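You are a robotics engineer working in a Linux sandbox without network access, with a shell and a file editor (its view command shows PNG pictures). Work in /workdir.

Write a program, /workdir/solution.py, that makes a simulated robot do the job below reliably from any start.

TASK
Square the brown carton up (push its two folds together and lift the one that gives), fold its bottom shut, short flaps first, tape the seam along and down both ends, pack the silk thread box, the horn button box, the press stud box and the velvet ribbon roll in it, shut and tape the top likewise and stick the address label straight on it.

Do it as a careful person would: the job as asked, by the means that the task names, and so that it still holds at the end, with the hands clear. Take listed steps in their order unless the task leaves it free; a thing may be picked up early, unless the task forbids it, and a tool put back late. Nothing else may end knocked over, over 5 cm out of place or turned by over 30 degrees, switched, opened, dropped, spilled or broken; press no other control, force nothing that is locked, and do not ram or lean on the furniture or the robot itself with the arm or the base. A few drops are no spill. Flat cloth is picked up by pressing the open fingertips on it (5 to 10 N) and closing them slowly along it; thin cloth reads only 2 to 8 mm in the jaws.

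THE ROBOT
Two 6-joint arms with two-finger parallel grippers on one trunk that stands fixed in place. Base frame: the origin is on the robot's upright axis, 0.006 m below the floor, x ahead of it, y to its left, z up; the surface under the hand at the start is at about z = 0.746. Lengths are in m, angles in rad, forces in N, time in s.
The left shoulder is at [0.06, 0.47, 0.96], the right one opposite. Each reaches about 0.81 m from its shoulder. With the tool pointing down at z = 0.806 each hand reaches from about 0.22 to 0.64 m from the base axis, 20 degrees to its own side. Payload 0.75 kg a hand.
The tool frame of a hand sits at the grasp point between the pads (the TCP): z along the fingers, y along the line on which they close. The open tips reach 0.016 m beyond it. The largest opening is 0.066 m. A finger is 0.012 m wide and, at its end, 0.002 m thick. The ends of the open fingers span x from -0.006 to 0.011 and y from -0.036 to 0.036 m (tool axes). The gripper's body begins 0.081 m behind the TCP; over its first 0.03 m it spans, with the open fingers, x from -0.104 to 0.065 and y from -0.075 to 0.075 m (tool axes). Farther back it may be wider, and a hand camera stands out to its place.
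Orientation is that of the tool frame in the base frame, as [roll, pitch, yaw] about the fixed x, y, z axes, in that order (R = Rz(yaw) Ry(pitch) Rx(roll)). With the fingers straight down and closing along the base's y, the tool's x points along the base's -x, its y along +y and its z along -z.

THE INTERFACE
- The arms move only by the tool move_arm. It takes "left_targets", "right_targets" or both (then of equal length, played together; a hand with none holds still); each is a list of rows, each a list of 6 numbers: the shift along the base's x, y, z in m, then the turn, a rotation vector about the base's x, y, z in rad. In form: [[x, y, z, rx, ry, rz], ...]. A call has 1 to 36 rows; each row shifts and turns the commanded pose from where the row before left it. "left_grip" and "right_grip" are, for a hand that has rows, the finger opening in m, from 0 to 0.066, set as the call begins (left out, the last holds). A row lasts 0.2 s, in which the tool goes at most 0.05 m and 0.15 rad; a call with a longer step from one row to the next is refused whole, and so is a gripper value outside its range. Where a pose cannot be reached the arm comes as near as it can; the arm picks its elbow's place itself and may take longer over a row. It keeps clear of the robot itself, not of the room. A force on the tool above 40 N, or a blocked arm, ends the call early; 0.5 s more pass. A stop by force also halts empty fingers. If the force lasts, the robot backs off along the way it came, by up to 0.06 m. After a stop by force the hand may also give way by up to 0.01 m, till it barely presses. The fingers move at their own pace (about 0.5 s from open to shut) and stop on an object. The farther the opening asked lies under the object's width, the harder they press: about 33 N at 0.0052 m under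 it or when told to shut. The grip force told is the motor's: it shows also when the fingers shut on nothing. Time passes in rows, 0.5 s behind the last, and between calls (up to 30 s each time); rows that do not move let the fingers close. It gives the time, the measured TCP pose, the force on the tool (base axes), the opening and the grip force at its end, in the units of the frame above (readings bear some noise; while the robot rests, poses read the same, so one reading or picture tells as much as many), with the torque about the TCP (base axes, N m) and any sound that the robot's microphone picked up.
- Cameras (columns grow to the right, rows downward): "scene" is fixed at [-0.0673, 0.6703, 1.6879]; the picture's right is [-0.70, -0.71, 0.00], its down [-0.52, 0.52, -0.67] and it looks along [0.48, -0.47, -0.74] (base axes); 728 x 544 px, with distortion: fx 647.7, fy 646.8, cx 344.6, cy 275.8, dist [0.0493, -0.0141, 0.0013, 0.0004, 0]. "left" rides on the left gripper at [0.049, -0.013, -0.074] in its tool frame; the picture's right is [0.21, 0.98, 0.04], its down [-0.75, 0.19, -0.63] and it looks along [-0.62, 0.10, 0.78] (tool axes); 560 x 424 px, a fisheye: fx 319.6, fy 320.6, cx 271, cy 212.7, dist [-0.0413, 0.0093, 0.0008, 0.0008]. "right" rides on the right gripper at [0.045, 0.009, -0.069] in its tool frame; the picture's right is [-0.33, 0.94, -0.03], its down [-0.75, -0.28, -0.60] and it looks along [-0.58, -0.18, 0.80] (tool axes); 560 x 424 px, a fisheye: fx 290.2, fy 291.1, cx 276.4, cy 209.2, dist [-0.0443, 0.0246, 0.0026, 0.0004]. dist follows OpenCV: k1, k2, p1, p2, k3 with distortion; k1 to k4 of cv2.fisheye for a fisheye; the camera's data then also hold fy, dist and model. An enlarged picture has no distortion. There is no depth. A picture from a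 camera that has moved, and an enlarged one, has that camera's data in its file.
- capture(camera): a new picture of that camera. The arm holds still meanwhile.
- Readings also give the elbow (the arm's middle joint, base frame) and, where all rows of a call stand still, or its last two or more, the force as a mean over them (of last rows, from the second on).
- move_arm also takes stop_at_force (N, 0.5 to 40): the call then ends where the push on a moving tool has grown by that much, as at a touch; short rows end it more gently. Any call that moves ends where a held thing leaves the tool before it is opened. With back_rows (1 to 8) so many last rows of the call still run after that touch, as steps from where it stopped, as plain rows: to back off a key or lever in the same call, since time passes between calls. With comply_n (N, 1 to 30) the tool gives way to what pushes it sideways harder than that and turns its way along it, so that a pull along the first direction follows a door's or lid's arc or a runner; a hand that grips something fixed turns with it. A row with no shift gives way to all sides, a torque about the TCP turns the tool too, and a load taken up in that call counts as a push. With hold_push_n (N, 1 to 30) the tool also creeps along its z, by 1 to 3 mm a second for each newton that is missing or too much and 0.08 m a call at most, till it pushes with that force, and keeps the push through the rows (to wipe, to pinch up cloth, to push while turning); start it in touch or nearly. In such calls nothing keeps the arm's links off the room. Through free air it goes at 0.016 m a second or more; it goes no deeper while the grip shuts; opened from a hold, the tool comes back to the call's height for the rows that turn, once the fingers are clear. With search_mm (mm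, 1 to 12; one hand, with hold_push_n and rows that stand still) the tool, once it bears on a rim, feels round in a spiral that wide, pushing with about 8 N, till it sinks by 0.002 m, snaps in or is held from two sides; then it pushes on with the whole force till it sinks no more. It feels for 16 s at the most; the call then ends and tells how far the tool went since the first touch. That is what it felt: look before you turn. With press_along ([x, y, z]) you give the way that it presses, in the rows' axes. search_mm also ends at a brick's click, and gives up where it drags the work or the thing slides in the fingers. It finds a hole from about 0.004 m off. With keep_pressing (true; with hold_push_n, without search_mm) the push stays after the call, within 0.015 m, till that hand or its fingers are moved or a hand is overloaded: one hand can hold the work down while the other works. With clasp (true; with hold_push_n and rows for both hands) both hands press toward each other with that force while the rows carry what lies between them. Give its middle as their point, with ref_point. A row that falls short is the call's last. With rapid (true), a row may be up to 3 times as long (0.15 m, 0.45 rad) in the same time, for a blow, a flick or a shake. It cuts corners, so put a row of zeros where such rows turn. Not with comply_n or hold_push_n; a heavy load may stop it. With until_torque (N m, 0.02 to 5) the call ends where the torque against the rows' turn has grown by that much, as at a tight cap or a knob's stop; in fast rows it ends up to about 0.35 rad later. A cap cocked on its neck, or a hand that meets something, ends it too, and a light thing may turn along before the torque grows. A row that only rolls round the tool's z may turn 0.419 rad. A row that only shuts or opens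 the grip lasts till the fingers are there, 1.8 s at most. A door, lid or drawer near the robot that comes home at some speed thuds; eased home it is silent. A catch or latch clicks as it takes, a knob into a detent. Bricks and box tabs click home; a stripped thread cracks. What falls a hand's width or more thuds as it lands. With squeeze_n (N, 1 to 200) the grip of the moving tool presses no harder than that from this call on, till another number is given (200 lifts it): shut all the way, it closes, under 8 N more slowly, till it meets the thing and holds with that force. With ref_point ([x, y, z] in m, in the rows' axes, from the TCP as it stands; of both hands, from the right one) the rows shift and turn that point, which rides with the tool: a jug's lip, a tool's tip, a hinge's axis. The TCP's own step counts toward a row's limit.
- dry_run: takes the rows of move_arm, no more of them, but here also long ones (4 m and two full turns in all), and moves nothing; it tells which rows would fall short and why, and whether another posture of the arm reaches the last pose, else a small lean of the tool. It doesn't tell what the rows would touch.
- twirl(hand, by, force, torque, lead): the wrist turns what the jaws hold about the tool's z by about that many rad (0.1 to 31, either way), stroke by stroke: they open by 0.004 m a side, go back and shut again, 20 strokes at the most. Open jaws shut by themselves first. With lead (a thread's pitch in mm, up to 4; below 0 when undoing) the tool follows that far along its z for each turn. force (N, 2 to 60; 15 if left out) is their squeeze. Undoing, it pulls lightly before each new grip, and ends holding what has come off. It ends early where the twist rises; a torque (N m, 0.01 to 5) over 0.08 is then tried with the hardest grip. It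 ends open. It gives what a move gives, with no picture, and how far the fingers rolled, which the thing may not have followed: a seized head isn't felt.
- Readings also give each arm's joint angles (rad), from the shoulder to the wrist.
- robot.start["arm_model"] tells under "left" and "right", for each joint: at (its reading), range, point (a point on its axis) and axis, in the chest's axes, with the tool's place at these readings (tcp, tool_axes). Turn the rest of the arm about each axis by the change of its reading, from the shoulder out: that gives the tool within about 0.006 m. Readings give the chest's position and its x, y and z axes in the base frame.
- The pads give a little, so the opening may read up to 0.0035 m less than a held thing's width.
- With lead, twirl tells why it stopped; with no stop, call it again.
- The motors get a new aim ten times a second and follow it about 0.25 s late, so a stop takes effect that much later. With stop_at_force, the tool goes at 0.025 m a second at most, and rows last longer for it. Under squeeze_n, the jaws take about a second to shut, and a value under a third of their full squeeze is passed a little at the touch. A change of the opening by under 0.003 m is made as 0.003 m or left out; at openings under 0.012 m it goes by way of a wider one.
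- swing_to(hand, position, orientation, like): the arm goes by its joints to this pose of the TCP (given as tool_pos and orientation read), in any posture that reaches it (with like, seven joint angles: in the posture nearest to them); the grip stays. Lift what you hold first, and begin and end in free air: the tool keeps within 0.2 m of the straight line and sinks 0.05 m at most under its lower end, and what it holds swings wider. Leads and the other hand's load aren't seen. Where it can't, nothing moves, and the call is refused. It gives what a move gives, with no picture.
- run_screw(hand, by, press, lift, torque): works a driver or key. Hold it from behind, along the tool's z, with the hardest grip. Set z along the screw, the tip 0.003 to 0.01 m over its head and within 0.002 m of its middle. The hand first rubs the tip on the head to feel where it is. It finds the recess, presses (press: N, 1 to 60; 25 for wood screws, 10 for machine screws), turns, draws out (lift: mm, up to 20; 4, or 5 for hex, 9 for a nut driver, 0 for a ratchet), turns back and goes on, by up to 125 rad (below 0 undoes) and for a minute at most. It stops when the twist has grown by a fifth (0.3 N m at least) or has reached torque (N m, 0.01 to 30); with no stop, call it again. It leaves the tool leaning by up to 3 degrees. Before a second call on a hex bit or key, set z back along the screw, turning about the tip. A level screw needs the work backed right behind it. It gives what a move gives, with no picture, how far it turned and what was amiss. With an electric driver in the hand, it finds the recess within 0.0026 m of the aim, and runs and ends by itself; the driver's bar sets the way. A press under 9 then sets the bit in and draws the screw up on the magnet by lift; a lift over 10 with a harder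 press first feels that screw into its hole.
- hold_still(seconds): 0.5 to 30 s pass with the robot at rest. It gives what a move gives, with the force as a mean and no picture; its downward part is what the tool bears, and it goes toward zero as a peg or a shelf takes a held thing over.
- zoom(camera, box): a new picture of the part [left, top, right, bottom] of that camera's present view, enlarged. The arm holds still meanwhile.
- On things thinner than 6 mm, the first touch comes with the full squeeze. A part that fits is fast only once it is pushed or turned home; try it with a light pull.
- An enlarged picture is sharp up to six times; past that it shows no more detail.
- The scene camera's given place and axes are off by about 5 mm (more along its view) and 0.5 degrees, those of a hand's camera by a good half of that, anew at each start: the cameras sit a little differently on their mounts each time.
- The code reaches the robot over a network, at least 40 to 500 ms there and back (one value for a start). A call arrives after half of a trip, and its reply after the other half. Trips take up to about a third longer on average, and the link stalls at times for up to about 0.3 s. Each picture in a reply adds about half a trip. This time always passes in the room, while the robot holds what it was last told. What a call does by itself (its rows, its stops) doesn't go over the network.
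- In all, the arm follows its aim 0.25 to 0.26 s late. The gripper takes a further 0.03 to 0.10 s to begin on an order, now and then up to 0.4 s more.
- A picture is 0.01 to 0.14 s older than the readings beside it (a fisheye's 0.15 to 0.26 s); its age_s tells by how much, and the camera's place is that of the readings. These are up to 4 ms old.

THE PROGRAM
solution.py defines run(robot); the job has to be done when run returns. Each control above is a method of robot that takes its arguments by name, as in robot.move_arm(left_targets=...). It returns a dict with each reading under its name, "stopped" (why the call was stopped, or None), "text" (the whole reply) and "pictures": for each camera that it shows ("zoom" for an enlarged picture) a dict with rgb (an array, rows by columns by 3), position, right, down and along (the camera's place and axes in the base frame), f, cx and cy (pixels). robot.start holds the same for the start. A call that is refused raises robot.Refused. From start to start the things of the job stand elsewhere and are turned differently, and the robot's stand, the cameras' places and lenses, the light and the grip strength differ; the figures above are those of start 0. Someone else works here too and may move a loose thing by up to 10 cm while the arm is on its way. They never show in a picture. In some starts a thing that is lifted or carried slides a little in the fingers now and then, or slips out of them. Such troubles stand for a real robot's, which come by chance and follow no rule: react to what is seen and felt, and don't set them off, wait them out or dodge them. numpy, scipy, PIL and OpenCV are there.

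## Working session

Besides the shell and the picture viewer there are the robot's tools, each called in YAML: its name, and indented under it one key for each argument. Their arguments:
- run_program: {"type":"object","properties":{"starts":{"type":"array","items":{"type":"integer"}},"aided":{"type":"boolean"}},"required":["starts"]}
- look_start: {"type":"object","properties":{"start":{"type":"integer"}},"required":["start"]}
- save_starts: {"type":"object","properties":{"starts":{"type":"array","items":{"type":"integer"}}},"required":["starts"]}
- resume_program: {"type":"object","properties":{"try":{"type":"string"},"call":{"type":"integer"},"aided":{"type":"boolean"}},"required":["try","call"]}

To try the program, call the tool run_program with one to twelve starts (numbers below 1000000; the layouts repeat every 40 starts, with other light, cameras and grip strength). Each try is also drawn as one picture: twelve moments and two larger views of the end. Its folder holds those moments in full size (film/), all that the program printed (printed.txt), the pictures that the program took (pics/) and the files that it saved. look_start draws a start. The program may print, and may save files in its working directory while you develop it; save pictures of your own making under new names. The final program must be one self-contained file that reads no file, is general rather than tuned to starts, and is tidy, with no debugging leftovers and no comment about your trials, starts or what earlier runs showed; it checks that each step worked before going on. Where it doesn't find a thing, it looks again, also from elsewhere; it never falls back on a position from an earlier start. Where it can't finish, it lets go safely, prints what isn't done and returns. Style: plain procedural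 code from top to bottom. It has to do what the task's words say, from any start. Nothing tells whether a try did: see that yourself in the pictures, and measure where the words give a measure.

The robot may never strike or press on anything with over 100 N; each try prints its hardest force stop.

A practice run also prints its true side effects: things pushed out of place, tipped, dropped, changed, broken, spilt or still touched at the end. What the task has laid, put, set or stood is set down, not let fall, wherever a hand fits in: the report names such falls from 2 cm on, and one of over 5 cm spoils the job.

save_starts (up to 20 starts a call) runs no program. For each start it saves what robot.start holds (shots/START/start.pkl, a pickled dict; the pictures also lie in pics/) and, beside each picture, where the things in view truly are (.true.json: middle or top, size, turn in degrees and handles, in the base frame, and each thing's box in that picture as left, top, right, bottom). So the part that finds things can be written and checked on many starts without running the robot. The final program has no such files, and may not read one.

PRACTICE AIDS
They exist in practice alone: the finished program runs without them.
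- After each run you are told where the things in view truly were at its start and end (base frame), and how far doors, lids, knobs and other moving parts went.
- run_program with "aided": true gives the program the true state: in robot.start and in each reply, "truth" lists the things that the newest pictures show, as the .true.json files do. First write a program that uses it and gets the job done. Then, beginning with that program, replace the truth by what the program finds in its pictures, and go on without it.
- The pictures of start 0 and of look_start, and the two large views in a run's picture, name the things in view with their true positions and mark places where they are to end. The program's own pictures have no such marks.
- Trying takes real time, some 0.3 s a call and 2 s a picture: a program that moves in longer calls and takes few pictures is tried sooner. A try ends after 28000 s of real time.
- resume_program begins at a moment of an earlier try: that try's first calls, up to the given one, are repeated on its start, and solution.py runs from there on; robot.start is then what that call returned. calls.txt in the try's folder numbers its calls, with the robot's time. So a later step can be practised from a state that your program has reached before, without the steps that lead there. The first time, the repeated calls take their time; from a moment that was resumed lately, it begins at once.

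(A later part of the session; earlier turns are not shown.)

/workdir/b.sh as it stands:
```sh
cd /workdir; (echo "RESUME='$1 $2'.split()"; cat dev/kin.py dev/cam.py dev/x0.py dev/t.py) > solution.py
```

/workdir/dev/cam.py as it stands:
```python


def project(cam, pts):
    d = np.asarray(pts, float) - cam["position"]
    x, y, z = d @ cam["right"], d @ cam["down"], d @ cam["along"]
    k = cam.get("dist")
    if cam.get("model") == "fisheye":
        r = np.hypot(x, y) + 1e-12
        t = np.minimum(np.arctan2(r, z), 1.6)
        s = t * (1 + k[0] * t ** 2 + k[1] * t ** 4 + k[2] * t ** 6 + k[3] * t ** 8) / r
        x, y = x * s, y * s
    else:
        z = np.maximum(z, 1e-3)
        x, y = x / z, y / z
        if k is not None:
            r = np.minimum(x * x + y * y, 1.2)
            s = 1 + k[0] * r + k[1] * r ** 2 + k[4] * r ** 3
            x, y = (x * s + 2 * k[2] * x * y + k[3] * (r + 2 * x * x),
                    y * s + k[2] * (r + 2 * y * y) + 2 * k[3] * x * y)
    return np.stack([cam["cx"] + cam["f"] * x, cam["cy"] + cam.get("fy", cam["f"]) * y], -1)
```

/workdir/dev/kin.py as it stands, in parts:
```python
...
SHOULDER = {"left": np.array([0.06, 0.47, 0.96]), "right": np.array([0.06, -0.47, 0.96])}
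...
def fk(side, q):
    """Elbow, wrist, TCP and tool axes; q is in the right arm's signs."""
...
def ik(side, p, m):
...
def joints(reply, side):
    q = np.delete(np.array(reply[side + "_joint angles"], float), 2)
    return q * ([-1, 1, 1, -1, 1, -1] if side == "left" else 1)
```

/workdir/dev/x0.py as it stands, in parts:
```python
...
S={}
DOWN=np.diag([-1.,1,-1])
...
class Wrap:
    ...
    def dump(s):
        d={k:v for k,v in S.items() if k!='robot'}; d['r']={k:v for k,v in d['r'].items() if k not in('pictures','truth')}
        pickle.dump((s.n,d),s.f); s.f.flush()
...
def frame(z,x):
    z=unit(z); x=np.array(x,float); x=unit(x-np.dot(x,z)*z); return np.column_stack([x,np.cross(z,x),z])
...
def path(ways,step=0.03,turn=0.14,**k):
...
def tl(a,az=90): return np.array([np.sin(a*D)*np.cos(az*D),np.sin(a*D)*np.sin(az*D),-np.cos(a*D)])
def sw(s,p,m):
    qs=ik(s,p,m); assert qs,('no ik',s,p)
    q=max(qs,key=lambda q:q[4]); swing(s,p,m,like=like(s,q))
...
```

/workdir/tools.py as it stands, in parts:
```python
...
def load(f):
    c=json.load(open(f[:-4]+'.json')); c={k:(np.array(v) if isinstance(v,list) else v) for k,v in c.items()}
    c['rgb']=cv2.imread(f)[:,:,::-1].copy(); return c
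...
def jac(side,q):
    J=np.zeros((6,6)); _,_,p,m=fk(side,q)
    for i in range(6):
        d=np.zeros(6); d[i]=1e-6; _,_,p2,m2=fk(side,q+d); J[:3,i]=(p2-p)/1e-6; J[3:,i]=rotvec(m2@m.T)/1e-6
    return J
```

```bash
cd /workdir && cat > dev/t.py <<'E'
def main(robot):
    rng=np.random.default_rng(1); log=[]
    P=[(([0.4,0.1,1.0],frame(tl(10,-50),-X)),([0.4,-0.4,0.95],DOWN)),
       (([0.42,-0.1,0.98],frame(tl(50,-57),-Z)),([0.52,-0.35,0.93],frame(tl(15),Y))),
       (([0.38,-0.08,1.0],frame(tl(85,-90),-Z)),([0.45,-0.35,1.1],frame(tl(55,0),Z))),
       (([0.35,0.25,0.95],frame(tl(0,-57),-Y)),([0.45,-0.15,1.0],frame(tl(80,90),-Z))),
       (([0.5,0.35,1.05],frame(tl(30,-20),-Z)),([0.45,0.0,1.0],frame(tl(30,50),-Z)))]
    for l,r in P:
        sw('left',np.array(l[0]),l[1]); sw('right',np.array(r[0]),r[1])
        q={s:max(ik(s,*S[s]),key=lambda q:q[4]) for s in SHOULDER}
        for s in q: log.append((s,q[s].copy(),joints(S['r'],s),np.zeros(6),0,S['r'][s+'_contact_force'],S['r'][s+'_wrist_torque']))
        for k in range(6):
            if k%2==0: d=rng.choice([-1,1],6)*0.06
            else: d=-d
            n=[2,2,6,6,1,1][k]
            rr=path({s:[fk(s,q[s]+d*(i+1)/n)[2:] for i in range(n)] for s in q},step=0.049,turn=0.149)
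            for s in q: q[s]=q[s]+d; log.append((s,q[s].copy(),joints(rr,s),d,n,rr[s+'_contact_force'],rr[s+'_wrist_torque']))
    pickle.dump(log,open('log.pkl','wb'))
E
sh b.sh
```

```text
(no output)
```

run_program:
  starts: [1,6,9]
  aided: true

```text
start 1: the program ran to its end; ended at 74 s after 40 calls; force stops 0; side effects: none; picture: runs/020_start1/film.png
truly, at the start (base frame, m): brown carton middle [0.439, -0.085, 0.747], turned -101.0 degrees; silk thread box middle [0.356, 0.124, 0.76], turned -93.0 degrees; brown carton inside top [0.395, -0.076, 0.823], turned -101.0 degrees; horn button box middle [0.359, 0.227, 0.759], turned 81.0 degrees; press stud box middle [0.465, 0.207, 0.757], turned -19.0 degrees; velvet ribbon roll middle [0.439, 0.065, 0.758], turned -178.0 degrees; address label middle [0.556, 0.121, 0.82], turned -101.0 degrees; brown carton front bottom flap middle [0.352, -0.067, 0.747], turned to 0.0 degrees (shut 90.0, open 0.0); brown carton left bottom flap middle [0.361, -0.039, 0.753], turned to 0.0 degrees (shut 90.0, open 0.0); brown carton back bottom flap middle [0.322, -0.214, 0.756], turned to 0.0 degrees (shut 90.0, open 0.0); brown carton left wall middle [0.445, -0.055, 0.753], turned to 2.0 degrees (shut 90.0, open 0.0); black project board middle [0.419, -0.157, 0.739], turned -101.0 degrees; brown carton back wall middle [0.409, -0.232, 0.756], turned to 178.0 degrees (shut 90.0, open 0.0); brown carton right bottom flap middle [0.32, -0.245, 0.749], turned to -0.0 degrees (shut 90.0, open 0.0); brown carton right wall middle [0.403, -0.262, 0.749], turned to 2.0 degrees (shut 90.0, open 0.0); brown carton left top flap middle [0.528, -0.072, 0.753], turned to 0.0 degrees (shut 90.0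, open 0.0)
truly, at the end (base frame, m): brown carton middle [0.439, -0.085, 0.747], turned -101.0 degrees; silk thread box middle [0.356, 0.124, 0.76], turned -93.0 degrees; brown carton inside top [0.395, -0.076, 0.823], turned -101.0 degrees; horn button box middle [0.359, 0.227, 0.759], turned 81.0 degrees; press stud box middle [0.465, 0.207, 0.757], turned -19.0 degrees; velvet ribbon roll middle [0.439, 0.065, 0.758], turned -178.0 degrees; address label middle [0.556, 0.121, 0.82], turned -101.0 degrees; brown carton left wall middle [0.445, -0.055, 0.753], turned to 2.0 degrees (shut 90.0, open 0.0); brown carton left bottom flap middle [0.361, -0.039, 0.753], turned to 0.0 degrees (shut 90.0, open 0.0); brown carton left top flap middle [0.528, -0.072, 0.753], turned to 0.0 degrees (shut 90.0, open 0.0); brown carton front bottom flap middle [0.352, -0.067, 0.747], turned to 0.0 degrees (shut 90.0, open 0.0); brown carton front top flap middle [0.526, -0.102, 0.747], turned to 0.0 degrees (shut 90.0, open 0.0); label feeder middle [0.582, 0.116, 0.782], turned -101.0 degrees; black project board middle [0.419, -0.157, 0.739], turned -101.0 degrees; brown carton back wall middle [0.409, -0.232, 0.756], turned to 178.0 degrees (shut 90.0, open 0.0); brown carton back bottom flap middle [0.322, -0.214, 0.756], turned to 0.0 degrees (shut 90.0, open 0.0)
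truly, parts that move: brown carton front bottom flap turns from 90 (shut) to 0 (open) degrees: 0 at the start, 0 to 0 on the way, 0 at the end; brown carton left bottom flap turns from 90 (shut) to 0 (open) degrees: 0 at the start, 0 to 0 on the way, 0 at the end; brown carton back bottom flap turns from 90 (shut) to 0 (open) degrees: 0 at the start, 0 to 0 on the way, 0 at the end; brown carton left wall turns from 90 (shut) to 0 (open) degrees: 2 at the start, 2 to 2 on the way, 2 at the end; brown carton back wall turns from 90 (shut) to 0 (open) degrees: 178 at the start, 178 to 178 on the way, 178 at the end; brown carton right bottom flap turns from 90 (shut) to 0 (open) degrees: -0 at the start, -0 to -0 on the way, -0 at the end; brown carton right wall turns from 90 (shut) to 0 (open) degrees: 2 at the start, 2 to 2 on the way, 2 at the end; brown carton left top flap turns from 90 (shut) to 0 (open) degrees: 0 at the start, 0 to 0 on the way, 0 at the end

start 6: the program ran to its end; ended at 62 s after 40 calls; force stops 0; side effects: none; picture: runs/020_start6/film.png
truly, at the start (base frame, m): silk thread box middle [0.401, 0.124, 0.778], turned -115.0 degrees; brown carton inside top [0.447, -0.066, 0.839], turned -102.0 degrees; horn button box middle [0.43, 0.28, 0.777], turned -110.0 degrees; press stud box middle [0.502, 0.178, 0.774], turned -136.0 degrees; velvet ribbon roll middle [0.483, 0.093, 0.776], turned 31.0 degrees; address label middle [0.612, 0.128, 0.836], turned -102.0 degrees; brown carton back bottom flap middle [0.371, -0.203, 0.772], turned to 0.0 degrees (shut 90.0, open 0.0); brown carton right bottom flap middle [0.369, -0.233, 0.765], turned to -0.0 degrees (shut 90.0, open 0.0); brown carton front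 bottom flap middle [0.404, -0.056, 0.763], turned to 0.0 degrees (shut 90.0, open 0.0); brown carton left bottom flap middle [0.414, -0.028, 0.769], turned to 0.0 degrees (shut 90.0, open 0.0); brown carton back wall middle [0.458, -0.222, 0.772], turned to 178.0 degrees (shut 90.0, open 0.0); black project board middle [0.469, -0.148, 0.755], turned -102.0 degrees; brown carton right wall middle [0.451, -0.252, 0.765], turned to 2.0 degrees (shut 90.0, open 0.0); brown carton left wall middle [0.497, -0.046, 0.769], turned to 2.0 degrees (shut 90.0, open 0.0); brown carton back top flap middle [0.545, -0.241, 0.772], turned to 0.0 degrees (shut 90.0, open 0.0); brown carton right top flap middle [0.534, -0.27, 0.765], turned to -0.0 degrees (shut 90.0, open 0.0)
truly, at the end (base frame, m): brown carton middle [0.49, -0.076, 0.763], turned -102.0 degrees; silk thread box middle [0.401, 0.124, 0.778], turned -115.0 degrees; brown carton inside top [0.447, -0.066, 0.839], turned -102.0 degrees; horn button box middle [0.43, 0.28, 0.777], turned -110.0 degrees; press stud box middle [0.502, 0.178, 0.774], turned -136.0 degrees; velvet ribbon roll middle [0.483, 0.093, 0.776], turned 31.0 degrees; address label middle [0.612, 0.128, 0.836], turned -102.0 degrees; brown carton left bottom flap middle [0.414, -0.028, 0.769], turned to 0.0 degrees (shut 90.0, open 0.0); brown carton left wall middle [0.497, -0.046, 0.769], turned to 2.0 degrees (shut 90.0, open 0.0); brown carton front bottom flap middle [0.404, -0.056, 0.763], turned to 0.0 degrees (shut 90.0, open 0.0); brown carton left top flap middle [0.58, -0.065, 0.769], turned to 0.0 degrees (shut 90.0, open 0.0); brown carton front top flap middle [0.577, -0.095, 0.763], turned to 0.0 degrees (shut 90.0, open 0.0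); black project board middle [0.469, -0.148, 0.755], turned -102.0 degrees; label feeder middle [0.638, 0.122, 0.798], turned -102.0 degrees; brown carton back bottom flap middle [0.371, -0.203, 0.772], turned to 0.0 degrees (shut 90.0, open 0.0); brown carton back wall middle [0.458, -0.222, 0.772], turned to 178.0 degrees (shut 90.0, open 0.0)
truly, parts that move: brown carton back bottom flap turns from 90 (shut) to 0 (open) degrees: 0 at the start, 0 to 0 on the way, 0 at the end; brown carton right bottom flap turns from 90 (shut) to 0 (open) degrees: -0 at the start, -0 to -0 on the way, -0 at the end; brown carton front bottom flap turns from 90 (shut) to 0 (open) degrees: 0 at the start, 0 to 0 on the way, 0 at the end; brown carton left bottom flap turns from 90 (shut) to 0 (open) degrees: 0 at the start, 0 to 0 on the way, 0 at the end; brown carton back wall turns from 90 (shut) to 0 (open) degrees: 178 at the start, 178 to 178 on the way, 178 at the end; brown carton right wall turns from 90 (shut) to 0 (open) degrees: 2 at the start, 2 to 2 on the way, 2 at the end; brown carton left wall turns from 90 (shut) to 0 (open) degrees: 2 at the start, 2 to 2 on the way, 2 at the end; brown carton back top flap turns from 90 (shut) to 0 (open) degrees: 0 at the start, 0 to 0 on the way, 0 at the end

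start 9: the program ran to its end; ended at 64 s after 40 calls; force stops 0; side effects: none; picture: runs/020_start9/film.png
truly, at the start (base frame, m): brown carton middle [0.449, -0.078, 0.745], turned -93.0 degrees; silk thread box middle [0.343, 0.147, 0.76], turned -145.0 degrees; brown carton inside top [0.405, -0.076, 0.821], turned -93.0 degrees; horn button box middle [0.376, 0.245, 0.759], turned 87.0 degrees; press stud box middle [0.566, 0.259, 0.757], turned 161.0 degrees; velvet ribbon roll middle [0.427, 0.128, 0.757], turned 50.0 degrees; address label middle [0.535, 0.143, 0.818], turned -93.0 degrees; label feeder middle [0.561, 0.142, 0.78], turned -93.0 degrees; brown carton front bottom flap middle [0.361, -0.074, 0.745], turned to 0.0 degrees (shut 90.0, open 0.0); brown carton left bottom flap middle [0.366, -0.044, 0.751], turned to 0.0 degrees (shut 90.0, open 0.0); brown carton back bottom flap middle [0.353, -0.223, 0.754], turned to 0.0 degrees (shut 90.0, open 0.0); brown carton left wall middle [0.451, -0.048, 0.751], turned to 2.0 degrees (shut 90.0, open 0.0); brown carton right bottom flap middle [0.356, -0.254, 0.747], turned to -0.0 degrees (shut 90.0, open 0.0); black project board middle [0.441, -0.153, 0.737], turned -93.0 degrees; brown carton back wall middle [0.442, -0.228, 0.754], turned to 178.0 degrees (shut 90.0, open 0.0); brown carton right wall middle [0.44, -0.258, 0.747], turned to 2.0 degrees (shut 90.0, open 0.0)
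truly, at the end (base frame, m): brown carton middle [0.449, -0.078, 0.745], turned -93.0 degrees; silk thread box middle [0.343, 0.147, 0.76], turned -145.0 degrees; brown carton inside top [0.405, -0.076, 0.821], turned -93.0 degrees; horn button box middle [0.376, 0.245, 0.759], turned 87.0 degrees; press stud box middle [0.566, 0.259, 0.757], turned 161.0 degrees; velvet ribbon roll middle [0.427, 0.128, 0.757], turned 50.0 degrees; address label middle [0.535, 0.143, 0.818], turned -93.0 degrees; brown carton left wall middle [0.451, -0.048, 0.751], turned to 2.0 degrees (shut 90.0, open 0.0); brown carton left top flap middle [0.536, -0.052, 0.751], turned to 0.0 degrees (shut 90.0, open 0.0); brown carton left bottom flap middle [0.366, -0.044, 0.751], turned to 0.0 degrees (shut 90.0, open 0.0); brown carton front top flap middle [0.538, -0.082, 0.745], turned to 0.0 degrees (shut 90.0, open 0.0); brown carton front bottom flap middle [0.361, -0.074, 0.745], turned to 0.0 degrees (shut 90.0, open 0.0); label feeder middle [0.561, 0.142, 0.78], turned -93.0 degrees; black project board middle [0.441, -0.153, 0.737], turned -93.0 degrees; brown carton back wall middle [0.442, -0.228, 0.754], turned to 178.0 degrees (shut 90.0, open 0.0); brown carton back top flap middle [0.531, -0.232, 0.754], turned to 0.0 degrees (shut 90.0, open 0.0)
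truly, parts that move: brown carton front bottom flap turns from 90 (shut) to 0 (open) degrees: 0 at the start, 0 to 0 on the way, 0 at the end; brown carton left bottom flap turns from 90 (shut) to 0 (open) degrees: 0 at the start, 0 to 0 on the way, 0 at the end; brown carton back bottom flap turns from 90 (shut) to 0 (open) degrees: 0 at the start, 0 to 0 on the way, 0 at the end; brown carton left wall turns from 90 (shut) to 0 (open) degrees: 2 at the start, 2 to 2 on the way, 2 at the end; brown carton right bottom flap turns from 90 (shut) to 0 (open) degrees: -0 at the start, -0 to -0 on the way, -0 at the end; brown carton back wall turns from 90 (shut) to 0 (open) degrees: 178 at the start, 178 to 178 on the way, 178 at the end; brown carton right wall turns from 90 (shut) to 0 (open) degrees: 2 at the start, 2 to 2 on the way, 2 at the end; brown carton left top flap turns from 90 (shut) to 0 (open) degrees: 0 at the start, 0 to 0 on the way, 0 at the end
```

```bash
cd /workdir; grep -h "reach\|stopped" runs/020*/printed.txt | cut -c1-250 | head; cat > /tmp/a.py <<'E'
exec(open('tools.py').read())
for f in sorted(glob.glob('runs/020*/log.pkl')):
    L=pickle.load(open(f,'rb'))
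    for s in SHOULDER:
        R=[l for l in L if l[0]==s and l[4]]
        e=np.array([l[2]-l[1] for l in R])*1000; d=np.sign([l[3] for l in R])
        tq=np.array([jac(s,l[2]).T@np.r_[l[5],l[6]] for l in R])
        out=[];o2=[]
        for j in range(6):
            A=np.c_[np.ones(len(e)),-d[:,j]]; c=np.linalg.lstsq(A,e[:,j],rcond=None)[0]; out.append(f'{c[0]:5.1f}±{c[1]:4.1f}({(e[:,j]-A@c).std():.1f})')
            c=np.linalg.lstsq(A,tq[:,j],rcond=None)[0]; o2.append(f'{c[0]:5.2f}±{c[1]:4.2f}({(tq[:,j]-A@c).std():.2f})')
        print(f[5:16],s[0],*out); print('           tq',*o2)
for l in L:
    if l[0]=='right': print(l[4],np.sign(l[3]),((l[2]-l[1])*1000).round(),(jac(l[0],l[2]).T@np.r_[l[5],l[6]]).round(2))
E
python3 /tmp/a.py
```

```text
020_start1/ l   0.8± 2.8(2.2)  23.9±20.8(5.9)   6.6± 8.2(4.6)   1.5± 4.1(4.3)   1.0± 5.4(4.4)   0.8± 4.0(4.0)
           tq  0.01±0.15(0.60)  0.38±0.79(1.21)  0.08±2.11(0.89)  0.01±0.00(0.21) -0.11±-0.17(1.44)  0.00±0.02(0.04)
020_start1/ r  -0.0± 2.5(2.0)  19.9±18.1(6.4)   6.2± 9.2(3.9)  -0.6± 4.9(4.1)   0.1± 5.0(4.3)  -1.3± 4.9(4.1)
           tq -0.04±0.35(0.75)  0.33±0.65(1.07)  0.09±1.99(0.69) -0.01±0.09(0.35) -0.09±-0.03(1.36) -0.00±0.01(0.03)
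020_start6/ l  -0.6± 4.0(1.7)  22.9±21.2(5.9)   7.9±10.4(3.4)   0.4± 4.4(4.4)  -0.5± 5.6(4.3)   0.2± 3.9(4.3)
           tq  0.00±0.25(0.56)  0.42±0.63(1.41)  0.16±2.47(0.95)  0.01±-0.02(0.23) -0.07±-0.27(1.56)  0.01±0.01(0.04)
020_start6/ r  -0.6± 4.0(1.9)  20.1±16.9(5.4)   7.2± 9.0(4.2)  -1.7± 3.7(3.5)  -0.2± 4.7(3.0)  -1.1± 4.3(3.8)
           tq  0.01±0.33(0.69)  0.35±0.64(1.02)  0.13±1.97(0.69) -0.02±0.07(0.33) -0.07±-0.04(1.33)  0.00±0.02(0.03)
020_start9/ l   0.5± 4.0(2.9)  24.3±21.5(6.8)   5.1± 9.2(5.3)   1.2± 3.1(5.7)   1.8± 6.0(4.8)  -0.5± 3.8(5.1)
           tq  0.03±0.11(0.49)  0.38±0.79(1.15)  0.10±2.00(0.84)  0.01±0.01(0.19) -0.10±-0.19(1.39) -0.00±0.00(0.03)
020_start9/ r   0.5± 3.3(2.5)  22.0±19.4(7.5)   4.0± 8.5(6.0)  -2.0± 4.6(4.9)   0.7± 5.4(3.8)   0.3± 3.6(5.4)
           tq -0.02±0.35(0.72)  0.29±0.66(0.90)  0.01±1.76(0.74) -0.05±0.03(0.33) -0.15±0.02(1.30)  0.00±0.01(0.03)
0 [0. 0. 0. 0. 0. 0.] [ 5. 34. -4. -2.  6.  6.] [ 0.1  -0.26 -2.72 -0.02 -1.47 -0.01]
2 [-1.  1.  1.  1. -1. -1.] [ 4. -3. -1. -4.  8.  2.] [ 0.1  -1.02 -0.8  -0.01  0.23 -0.03]
2 [ 1. -1. -1. -1.  1.  1.] [-2. 36. 10.  3. -3. -6.] [-0.23  1.45  0.8  -0.11 -0.43  0.03]
6 [ 1.  1. -1. -1.  1. -1.] [-1.  4.  7.  1.  2.  4.] [-0.56  0.38  2.16 -0.18  1.05  0.02]
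6 [-1. -1.  1.  1. -1.  1.] [ 6. 32.  0. -3.  4.  5.] [ 0.04  0.11 -2.44 -0.01 -1.52  0.01]
1 [-1.  1. -1. -1.  1.  1.] [  2.   0.  13.   8.  -3. -13.] [ 0.2   0.57  2.34  0.21  1.07 -0.03]
1 [ 1. -1.  1.  1. -1. -1.] [-9. 39. -9. -5. 11.  1.] [ 0.07  0.03 -2.33 -0.05 -1.42 -0.01]
0 [0. 0. 0. 0. 0. 0.] [ 3.  4. 12. -6. -2. -4.] [ 0.2   0.74  2.97 -0.39  1.81 -0.04]
2 [-1. -1.  1.  1.  1.  1.] [ 4. 43. -1. -5. -8. -7.] [-0.56 -0.14 -3.03  0.15 -2.36 -0.02]
2 [ 1.  1. -1. -1. -1. -1.] [-0.  7. 16. -1. -1.  3.] [ 0.4   0.87  2.86 -0.17  1.88  0.01]
6 [ 1. -1. -1.  1. -1. -1.] [-1. 43. 13. -7.  7.  4.] [-0.18  1.64  0.76 -0.27  0.02 -0.01]
6 [-1.  1.  1. -1.  1.  1.] [ 3.  5. -3.  1. -4. -4.] [-0.26 -0.81 -0.76  0.08 -0.37  0.02]
1 [-1. -1.  1. -1. -1. -1.] [  4.  53. -14.   3.  12.   0.] [-0.48 -0.01 -2.88  0.18 -1.98  0.03]
1 [ 1.  1. -1.  1.  1.  1.] [ -4.  -3.  25.  -4. -13.  -9.] [ 0.39  0.39  2.58 -0.24  1.6  -0.03]
0 [0. 0. 0. 0. 0. 0.] [ 2. 31. -2. -4. 11. 11.] [ 0.77  0.47 -1.86 -0.19 -1.04 -0.02]
2 [ 1. -1.  1. -1. -1.  1.] [ -8.  28.  -5.  14.   3. -10.] [ 0.42  0.13 -2.1  -0.21 -0.95  0.05]
2 [-1.  1. -1.  1.  1. -1.] [ 7.  1. 12. -2.  1.  4.] [-0.24  0.34  1.99  0.26  0.78 -0.02]
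6 [-1. -1. -1. -1. -1.  1.] [  1.  30.   7.  14.   7. -15.] [-0.1   1.19  1.2   0.21  0.45  0.02]
6 [ 1.  1.  1.  1.  1. -1.] [-0. -2.  1. -4. -3.  4.] [-0.07 -1.11 -1.31 -0.25 -0.48 -0.  ]
1 [ 1.  1. -1.  1. -1.  1.] [  1.   1.  18. -15.   8.   9.] [-0.72 -0.05  1.84  0.05  1.24 -0.06]
1 [-1. -1.  1. -1.  1. -1.] [ 5. 21.  6.  6. -3.  1.] [ 0.56  0.32 -1.77 -0.13 -1.2   0.05]
0 [0. 0. 0. 0. 0. 0.] [  3.   1.  13.  -9. -11.  -2.] [ 1.63 -0.38  1.47 -0.85  0.89 -0.04]
2 [ 1. -1.  1. -1. -1.  1.] [-5. 44. -4. -1.  4. -7.] [-1.74  1.5  -1.04  0.5  -1.35 -0.03]
2 [-1.  1. -1.  1.  1. -1.] [  5.   1.  13. -14.  -7.   5.] [ 1.5  -0.6   1.51 -0.81  1.01  0.03]
6 [-1.  1. -1. -1. -1.  1.] [ 5. -0. 12. -7.  2.  2.] [ 1.56 -0.57  1.68 -0.78  1.54 -0.  ]
6 [ 1. -1.  1.  1.  1. -1.] [ 1. 43. -5. -7. -9.  3.] [-1.27  1.71 -1.11  0.51 -1.86 -0.01]
1 [-1.  1. -1.  1.  1.  1.] [  4.   6.   1. -13. -10.   6.] [ 1.89 -0.79  1.28 -0.88  1.08 -0.06]
1 [ 1. -1.  1. -1. -1. -1.] [ -6.  48. -17.  -7.   3.  13.] [-1.55  1.92 -0.47  0.35 -1.33  0.05]
0 [0. 0. 0. 0. 0. 0.] [ -3.   7.  10.   6.  12. -10.] [-0.33  1.05  3.25 -0.02  2.49  0.04]
2 [-1. -1.  1.  1.  1. -1.] [ 5. 54. -5. -7. -4.  5.] [ 0.11 -0.25 -3.18  0.02 -2.75 -0.03]
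2 [ 1.  1. -1. -1. -1.  1.] [ 1.  4. 17.  1.  6. -1.] [-0.26  0.72  2.64 -0.05  2.13 -0.02]
6 [-1. -1. -1.  1.  1.  1.] [ 1. 45. 21. -2. -6. -3.] [ 0.79  2.29  1.38  0.17  0.16 -0.  ]
6 [ 1.  1.  1. -1. -1. -1.] [-3.  9. -6.  2.  9. -1.] [-0.75 -2.09 -1.64 -0.19 -0.46  0.05]
1 [-1.  1.  1. -1. -1.  1.] [ 5.  7. -7.  3. 10.  0.] [-0.12 -1.84 -1.51 -0.03 -0.41  0.01]
1 [ 1. -1. -1.  1.  1. -1.] [-1. 60.  1. -5.  2.  8.] [0.42 2.39 1.55 0.09 0.28 0.02]
```

```bash
cd /workdir && ls && cat dev/kin.py && cat dev/cam.py && cat b.sh p.sh v.sh
```

```text
b.sh
dev
mont.py
p.sh
pics
runs
shots
show_truth.py
solution.py
start0
tools.py
v.sh
import numpy as np
from scipy.spatial.transform import Rotation as Rot

SHOULDER = {"left": np.array([0.06, 0.47, 0.96]), "right": np.array([0.06, -0.47, 0.96])}
UPPER, BEND, FORE, HAND = 0.30585, 0.19595, 0.3, 0.1997
LOW = np.array([-3.054, -1.815, 0.035, -3.054, -1.832, -3.054])
HIGH = np.array([3.054, 1.221, 3.106, 3.054, 2.199, 3.054])
X, Y, Z = np.eye(3)


def unit(v):
    v = np.asarray(v, float)
    return v / np.linalg.norm(v)


def rot(v):
    return Rot.from_rotvec(v).as_matrix()


def rotvec(m):
    return Rot.from_matrix(m).as_rotvec()


def fk(side, q):
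    """Elbow, wrist, TCP and tool axes; q is in the right arm's signs."""
    a = rot(Z * q[0])
    elbow = SHOULDER[side] + a @ rot(Y * (q[1] + BEND)) @ Z * UPPER
    b = a @ rot(Y * (q[1] + q[2]))
    wrist = elbow + b @ Z * FORE
    m = b @ rot(Z * q[3]) @ rot(Y * q[4]) @ rot(Z * q[5])
    return elbow, wrist, wrist + m @ Z * HAND, m


def ik(side, p, m):
    w = p - m[:, 2] * HAND - SHOULDER[side]
    d = np.linalg.norm(w)
    c = (d * d - UPPER ** 2 - FORE ** 2) / (2 * UPPER * FORE)
    if abs(c) > 1:
        return []
    e = np.arccos(c)
    q0 = np.arctan2(w[1], w[0])
    q1 = np.arccos(w[2] / d) - np.arctan2(FORE * np.sin(e), UPPER + FORE * c) - BEND
    q2 = e + BEND
    n = (rot(Z * q0) @ rot(Y * (q1 + q2))).T @ m
    out = []
    for s in (1, -1):
        q = np.array([q0, q1, q2, np.arctan2(s * n[1, 2], s * n[0, 2]), s * np.arccos(np.clip(n[2, 2], -1, 1)),
                      np.arctan2(s * n[2, 1], -s * n[2, 0])])
        if np.all(q >= LOW) and np.all(q <= HIGH):
            out.append(q)
    return out


def joints(reply, side):
    q = np.delete(np.array(reply[side + "_joint angles"], float), 2)
    return q * ([-1, 1, 1, -1, 1, -1] if side == "left" else 1)


def project(cam, pts):
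    d = np.asarray(pts, float) - cam["position"]
    x, y, z = d @ cam["right"], d @ cam["down"], d @ cam["along"]
    k = cam.get("dist")
    if cam.get("model") == "fisheye":
        r = np.hypot(x, y) + 1e-12
        t = np.minimum(np.arctan2(r, z), 1.6)
        s = t * (1 + k[0] * t ** 2 + k[1] * t ** 4 + k[2] * t ** 6 + k[3] * t ** 8) / r
        x, y = x * s, y * s
    else:
        z = np.maximum(z, 1e-3)
        x, y = x / z, y / z
        if k is not None:
            r = np.minimum(x * x + y * y, 1.2)
            s = 1 + k[0] * r + k[1] * r ** 2 + k[4] * r ** 3
            x, y = (x * s + 2 * k[2] * x * y + k[3] * (r + 2 * x * x),
                    y * s + k[2] * (r + 2 * y * y) + 2 * k[3] * x * y)
    return np.stack([cam["cx"] + cam["f"] * x, cam["cy"] + cam.get("fy", cam["f"]) * y], -1)
cd /workdir; (echo "RESUME='$1 $2'.split()"; cat dev/kin.py dev/cam.py dev/x0.py dev/t.py) > solution.py
cd /workdir; n=$(ls -d runs/* | tail -1 | cut -d_ -f1); for d in ${n}_*; do echo "== $d"; grep -v '^ *$' $d/printed.txt | grep -E "${1:-.}" | tail -${2:-200} | cut -c1-260; done
cd /workdir; n=$(ls -d runs/* | tail -1 | cut -d_ -f1); python3 mont.py ${1:-3} ${2:-600} $(ls ${n}_*${3}/pics/*.png | grep -v /000_ | grep -E "${4:-.}")
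```

```bash
cd /workdir && cat dev/x0.py && cat dev/t.py && ls runs
```

```text
import cv2, pickle, os
np.set_printoptions(precision=4,suppress=True,linewidth=200)
S={}
DOWN=np.diag([-1.,1,-1])
D=np.pi/180
class Wrap:
    def __init__(s,r,n): s.r=r; s.n=n; s.Refused=r.Refused; s.start=r.start; s.f=open('state.pkl','wb')
    def dump(s):
        d={k:v for k,v in S.items() if k!='robot'}; d['r']={k:v for k,v in d['r'].items() if k not in('pictures','truth')}
        pickle.dump((s.n,d),s.f); s.f.flush()
    def __getattr__(s,k):
        def f(**kw):
            s.dump(); s.n+=1; return getattr(s.r,k)(**kw)
        return f
def begin(robot):
    n=0
    if RESUME:
        n=int(RESUME[1]); f=open(f'/workdir/runs/{RESUME[0]}/state.pkl','rb')
        while True:
            i,d=pickle.load(f)
            if i==n: S.update(d); break
    else:
        S['r']=robot.start
        for s in SHOULDER: S[s]=pose(s)
        if robot.start['time']>0:
            l=pickle.load(open('/workdir/runs/010_start7/cmd.pkl','rb')); S.update(l[key(robot.start)])
    S['robot']=Wrap(robot,n)
    if robot.start.get('time',0)>0 and not RESUME: S['robot'].n=65
def key(r): return (round(r['time'],1),tuple(np.round(r['right_tool_pos'],3)))
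def pose(s):
    return np.array(S['r'][s+'_tool_pos']), Rot.from_euler('xyz',S['r'][s+'_orientation']).as_matrix()
def frame(z,x):
    z=unit(z); x=np.array(x,float); x=unit(x-np.dot(x,z)*z); return np.column_stack([x,np.cross(z,x),z])
def framey(z,y):
    z=unit(z); y=np.array(y,float); y=unit(y-np.dot(y,z)*z); return np.column_stack([np.cross(y,z),y,z])
def keep(r): S['r']=r
def report(r,sides):
    for s in sides:
        a,b=pose(s); p,m=S[s]
        print(s[0].upper(),S['robot'].n,a.round(3),'e',((a-p)*1000).round(0),np.degrees(rotvec(b@m.T)).round(1),'F',r[s+'_contact_force'],'g',r[s+'_grip_width'],r['stopped'] or '',
          *[f'{k}: {v}' for k,v in r.items() if not k.startswith(('left_','right_','chest')) and 'allow' not in k and 'stop' not in k and k not in('stopped','text','time','truth','pictures')])
def path(ways,step=0.03,turn=0.14,**k):
    n=len(next(iter(ways.values()))); rows={s:[] for s in ways}; cur={s:S[s] for s in ways}
    for i in range(n):
        d={}
        for s in ways:
            p,m=ways[s][i]; p0,m0=cur[s]; p=p0 if p is None else np.array(p,float); m=m0 if m is None else m
            d[s]=np.r_[p-p0,rotvec(m@m0.T)]; cur[s]=(p,m)
        c=max(1,int(np.ceil(max(max(np.linalg.norm(v[:3])/step,np.linalg.norm(v[3:])/turn) for v in d.values()))))
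        for s in ways: rows[s]+=[[float(x) for x in d[s]/c]]*c
    N=len(rows[s])
    for i in range(0,N,36):
        r=S['robot'].move_arm(**{s+'_targets':rows[s][i:i+36] for s in ways},**k); S['r']=r; S.update(cur)
        report(r,ways)
        if r['stopped'] or 'out of reach' in r['text']:
            for s in ways: S[s]=pose(s)
            break
    keep(r)
    return r
def go(s,p=None,m=None,**k): return path({s:[(p,m)]},**k)
def fine(s,p,m=None,n=2,**k):
    m=S[s][1] if m is None else m
    r=go(s,p,m,**k)
    for i in range(n):
        a,b=pose(s)
        if np.linalg.norm(p-a)<0.0015: break
        r=go(s,S[s][0]+p-a,m@b.T@S[s][1])
    return r
def grip(s,w,**k): return path({s:[(None,None)]*3},**{s+'_grip':w},**k)
def swing(s,p,m,**k):
    r=S['robot'].swing_to(hand=s,position=[float(x) for x in p],orientation=[float(x) for x in Rot.from_matrix(m).as_euler('xyz')],**k)
    S[s]=(np.array(p,float),m); keep(r); report(r,[s])
def zoom(p,half=0.2):
    c=S['cam']; uv=project(c,p); h=half*c['f']/np.dot(np.array(p)-c['position'],c['along'])
    w=h*4/3; u=np.clip(uv[0],w,728-w); v=np.clip(uv[1],h,544-h)
    r=S['robot'].zoom(camera='scene',box=[int(max(0,u-w)),int(max(0,v-h)),int(min(728,u+w)),int(min(544,v+h))]); truth(r); return r
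def cap(c='scene'):
    r=S['robot'].capture(camera=c); truth(r); return r
def truth(r=None,quiet=False):
    r=r or S['r']; o='   T '
    T={t['name']:t for t in r.get('truth',[])}; S.setdefault('T',{}).update(T)
    for n in sorted(T):
        t=T[n]
        if 'now' in t:
            if abs(t['now'])>1.5: o+=''.join(w[0] for w in n.split()[2:]).upper()+f"={t['now']:.1f} "
        elif n in('brown carton','red tape gun')[:S.get('tn',1)]: o+=f"{n.split()[-1]}{t.get('centre',t.get('top'))} y{t.get('yaw')} t{t.get('tilt')} "
    if not quiet: print(o)
    return T
def flat():
    t=S['T']['brown carton left wall']; i=S['T']['brown carton inside']; C=rot(Z*(i['yaw']+90)*D)
    o=np.array(t['centre'])+C@[0,0.075,0]; o[2]=S['T']['black project board']['foot_top_z'][1]
    return o,C
def variant(starts):
    b=np.array(S['T']['black project board']['centre'][:2])
    P={0:(.469,-.283),1:(.419,-.157),2:(.42,-.164),3:(.522,-.234),4:(.483,-.283),5:(.483,-.093),6:(.469,-.148),7:(.45,-.178),8:(.485,-.198),9:(.441,-.153),10:(.464,-.194),11:(.482,-.305),12:(.403,-.207),13:(.39,-.405),14:(.479,-.331),15:(.482,-.172),16:(.479,-.136),17:(.504,-.105),18:(.456,-.226),19:(.458,-.123)}
    return int(np.argmin([np.linalg.norm(b-P[s]) for s in starts]))
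def touch(s,d=-Z,step=0.003,n=15,f=7):
    for i in range(n):
        a=pose(s)[0]; r=go(s,S[s][0]+d*step)
        if -np.dot(r[s+'_contact_force'],d)>f and np.dot(pose(s)[0]-a,d)<step*0.6: break
TIP=np.array([0.002,0,0.016])
def tip(p,m): return np.array(p)-m@TIP, m
def tipnow(s):
    p,m=pose(s); return p+m@TIP
def cloud(lo,hi,d=0.015):
    return np.stack(np.meshgrid(*[np.linspace(a,b,int(np.ceil((b-a)/d/1000))+1) for a,b in zip(lo,hi)]),-1).reshape(-1,3)/1000
BODY=np.vstack([cloud((-26,-76,-98),(30,76,-73)),cloud((-34,-25,-185),(25,25,-98)),cloud((-110,-25,-137),(-34,25,-93)),cloud((30,-28,-92),(68,28,-62)),cloud((-45,-45,-245),(45,45,-180))])
def hull(w):
    f=[]
    for z,x0,x1,y0,y1 in ((16,-4,8,0,2),(0,-8,12,1,9),(-15,-13,17,2,16),(-30,-19,24,4,23),(-45,-24,35,6,27),(-60,-16,26,6,27)):
        for sg in(-1,1): f+=[(x,sg*(y+w*500),z) for x in(x0,x1) for y in(y0,y1)]
    return np.vstack([BODY,np.array(f)/1000])
def boxdist(pts,c,m,half):
    q=np.abs((pts-c)@m)-half
    return np.linalg.norm(np.maximum(q,0),axis=-1)+np.minimum(q.max(-1),0)
def world():
    b=S['T']['black project board']; B=rot(Z*(b['yaw']+90)*D); o=np.array(b['centre'])+Z*0.006; G=B@rot(Z*10*D); g=o+B@[0.007,-0.321,0.029]
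    return {'feeder':(o+B@[0.104,0.3,0.037],B,[0.06,0.06,0.038]),'label':(o+B@[0.078,0.3,0.075],B,[0.057,0.038,0.002]),
      'roll':(g+G@[0.035,0.008,0],G,[0.055,0.055,0.029]),'gun':(g+G@[0,-0.03,0],G,[0.153,0.03,0.025]),'board':(o-Z*0.05,B,[0.18,0.43,0.05]),
      'leaflet':(o+B@[0.295,0.01,0.12],B@rot(Y*30*D),[0.005,0.19,0.15])}
def clear(p,m,w=0.066):
    pts=p+hull(w)@m.T
    return {k:round(1000*boxdist(pts,*v).min()) for k,v in world().items() if boxdist(pts,*v).min()<0.02}
def init(robot):
    begin(robot)
    if 'cam' not in S: S['cam']={k:v for k,v in robot.start['pictures']['scene'].items() if k!='rgb'}
    truth()

def run(robot):
    init(robot)
    try: main(S['robot'])
    finally: S['robot'].dump(); print('END',S['robot'].n); print(' '*3000)
def gunframe():
    b=S['T']['black project board']; B=rot(Z*(b['yaw']+90)*D); o=np.array(b['centre'])+Z*0.006
    return o+B@[0.007,-0.321,0],B@rot(Z*10*D)
def gunm(phi,az=0):
    return rot(Z*az*D)@rot(X*-phi*D)@frame(X,Z)
def like(s,q):
    q=np.array(q)*([-1,1,1,-1,1,-1] if s=='left' else 1); return [float(x) for x in np.insert(q,2,0)]
def gunfit(beta=33):
    """gun axes in the tool frame and roller place, from truth"""
    from scipy.optimize import least_squares
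    t=S['T']['red tape gun']; p,m=pose('right'); G0=m@rot(Y*beta*D)@DOWN
    h=np.array(t['handles'][0]) if 'handles' in t else None
    def res(v):
        G=rot(v)@G0; r=[np.arccos(G[2,2])-t['tilt']*D,np.cross(G[:,0],[np.cos(t['yaw']*D),np.sin(t['yaw']*D),0])[2],*(v*0.02)]
        if h is not None: r+=list((h-t['centre']-G@[-0.094,-0.017,0])/0.095)
        else: r+=list(np.cross(G[:,1],m[:,1])*0.2)
        return r
    s=least_squares(res,np.zeros(3)); G=rot(s.x)@G0; R=t['centre']+G@[0.141,-0.051,0]
    S['Gt']=m.T@G; S['R']=m.T@(R-p)
    print('   gun in tool',np.degrees(rotvec(S['Gt']@DOWN)).round(1),'roller',R.round(3),S['R'].round(3),'axis',G[:,2].round(2),'res',round(s.cost,5))
    return R,G
def gunat(a,phi,az=0):
    m=gunm(phi,az)@DOWN@S['Gt'].T
    return np.array(a)-m@S['R'],m
def lying():
    t=S['T']['brown carton']; C=rot(Z*(t['yaw']+90)*D); o=np.array(t['centre']); o[2]=S['T']['black project board']['foot_top_z'][1]
    return o,C
def wall(): return S['T']['brown carton right wall']['now']
def tl(a,az=90): return np.array([np.sin(a*D)*np.cos(az*D),np.sin(a*D)*np.sin(az*D),-np.cos(a*D)])
def sw(s,p,m):
    qs=ik(s,p,m); assert qs,('no ik',s,p)
    q=max(qs,key=lambda q:q[4]); swing(s,p,m,like=like(s,q))
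def ang(n): return S['T'][f'brown carton {n} flap']['now']
def main(robot):
    rng=np.random.default_rng(1); log=[]
    P=[(([0.4,0.1,1.0],frame(tl(10,-50),-X)),([0.4,-0.4,0.95],DOWN)),
       (([0.42,-0.1,0.98],frame(tl(50,-57),-Z)),([0.52,-0.35,0.93],frame(tl(15),Y))),
       (([0.38,-0.08,1.0],frame(tl(85,-90),-Z)),([0.45,-0.35,1.1],frame(tl(55,0),Z))),
       (([0.35,0.25,0.95],frame(tl(0,-57),-Y)),([0.45,-0.15,1.0],frame(tl(80,90),-Z))),
       (([0.5,0.35,1.05],frame(tl(30,-20),-Z)),([0.45,0.0,1.0],frame(tl(30,50),-Z)))]
    for l,r in P:
        sw('left',np.array(l[0]),l[1]); sw('right',np.array(r[0]),r[1])
        q={s:max(ik(s,*S[s]),key=lambda q:q[4]) for s in SHOULDER}
        for s in q: log.append((s,q[s].copy(),joints(S['r'],s),np.zeros(6),0,S['r'][s+'_contact_force'],S['r'][s+'_wrist_torque']))
        for k in range(6):
            if k%2==0: d=rng.choice([-1,1],6)*0.06
            else: d=-d
            n=[2,2,6,6,1,1][k]
            rr=path({s:[fk(s,q[s]+d*(i+1)/n)[2:] for i in range(n)] for s in q},step=0.049,turn=0.149)
            for s in q: q[s]=q[s]+d; log.append((s,q[s].copy(),joints(rr,s),d,n,rr[s+'_contact_force'],rr[s+'_wrist_torque']))
    pickle.dump(log,open('log.pkl','wb'))
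002_start4
003_start14
004_start4
005_start2
005_start6
005_start8
006_start2
007_start2
008_start2
008_start7
008_start9
009_start10
009_start2
009_start7
009_start9
010_start7
011_start7
012_start7
013_start10
013_start2
013_start7
014_start7
015_start7
016_start7
017_start7
018_start7
019_start7
020_start1
020_start6
020_start9
```

```bash
cd /workdir && ls runs/016_start7 runs/016_start7/film runs/016_start7/pics | head -80; cat tools.py | head -80; ls pics | head -50
```

```text
runs/016_start7:
calls.txt
film
film.png
pics
printed.txt
solution.py
state.pkl

runs/016_start7/film:
00_71s.png
01_76s.png
02_82s.png
03_90s.png
04_96s.png
05_102s.png
06_108s.png
07_114s.png
08_122s.png
09_129s.png
10_136s.png
11_139s.png

runs/016_start7/pics:
101_zoom.json
101_zoom.png
113_zoom.json
113_zoom.png
123_zoom.json
123_zoom.png
126_zoom.json
126_zoom.png
import json,cv2,numpy as np,sys,glob,pickle,os
np.set_printoptions(precision=4,suppress=True,linewidth=220)
exec(open('/workdir/dev/kin.py').read()); exec(open('/workdir/dev/cam.py').read())
def load(f):
    c=json.load(open(f[:-4]+'.json')); c={k:(np.array(v) if isinstance(v,list) else v) for k,v in c.items()}
    c['rgb']=cv2.imread(f)[:,:,::-1].copy(); return c
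def ortho(c,o,ex,ey,xr,yr,res):
    xs=np.arange(xr[0],xr[1],res); ys=np.arange(yr[1],yr[0],-res)
    P=np.array(o)+xs[None,:,None]*np.array(ex)+ys[:,None,None]*np.array(ey)
    uv=project(c,P).astype(np.float32)
    return cv2.remap(c['rgb'],uv[...,0],uv[...,1],cv2.INTER_CUBIC)
def grid(im,xr,yr,res,st=0.02):
    im=im.copy()
    for x in np.arange(np.ceil(xr[0]/st)*st,xr[1],st):
        u=int(round((x-xr[0])/res)); cv2.putText(im,f'{x*1000:.0f}',(u-10,12),0,0.35,(255,255,0),1)
        for y in np.arange(np.ceil(yr[0]/st)*st,yr[1],st):
            v=int(round((yr[1]-y)/res)); cv2.drawMarker(im,(u,v),(0,255,255),cv2.MARKER_CROSS,5); cv2.putText(im,f'{y*1000:.0f}',(2,v+3),0,0.35,(255,255,0),1)
    return im
def save(im,f='/workdir/pics/m.png'): cv2.imwrite(f,np.ascontiguousarray(im[:,:,::-1]))
def gam(im,g=0.6): return (255*(im/255.)**g).astype(np.uint8)
def jac(side,q):
    J=np.zeros((6,6)); _,_,p,m=fk(side,q)
    for i in range(6):
        d=np.zeros(6); d[i]=1e-6; _,_,p2,m2=fk(side,q+d); J[:3,i]=(p2-p)/1e-6; J[3:,i]=rotvec(m2@m.T)/1e-6
    return J
m.png
```

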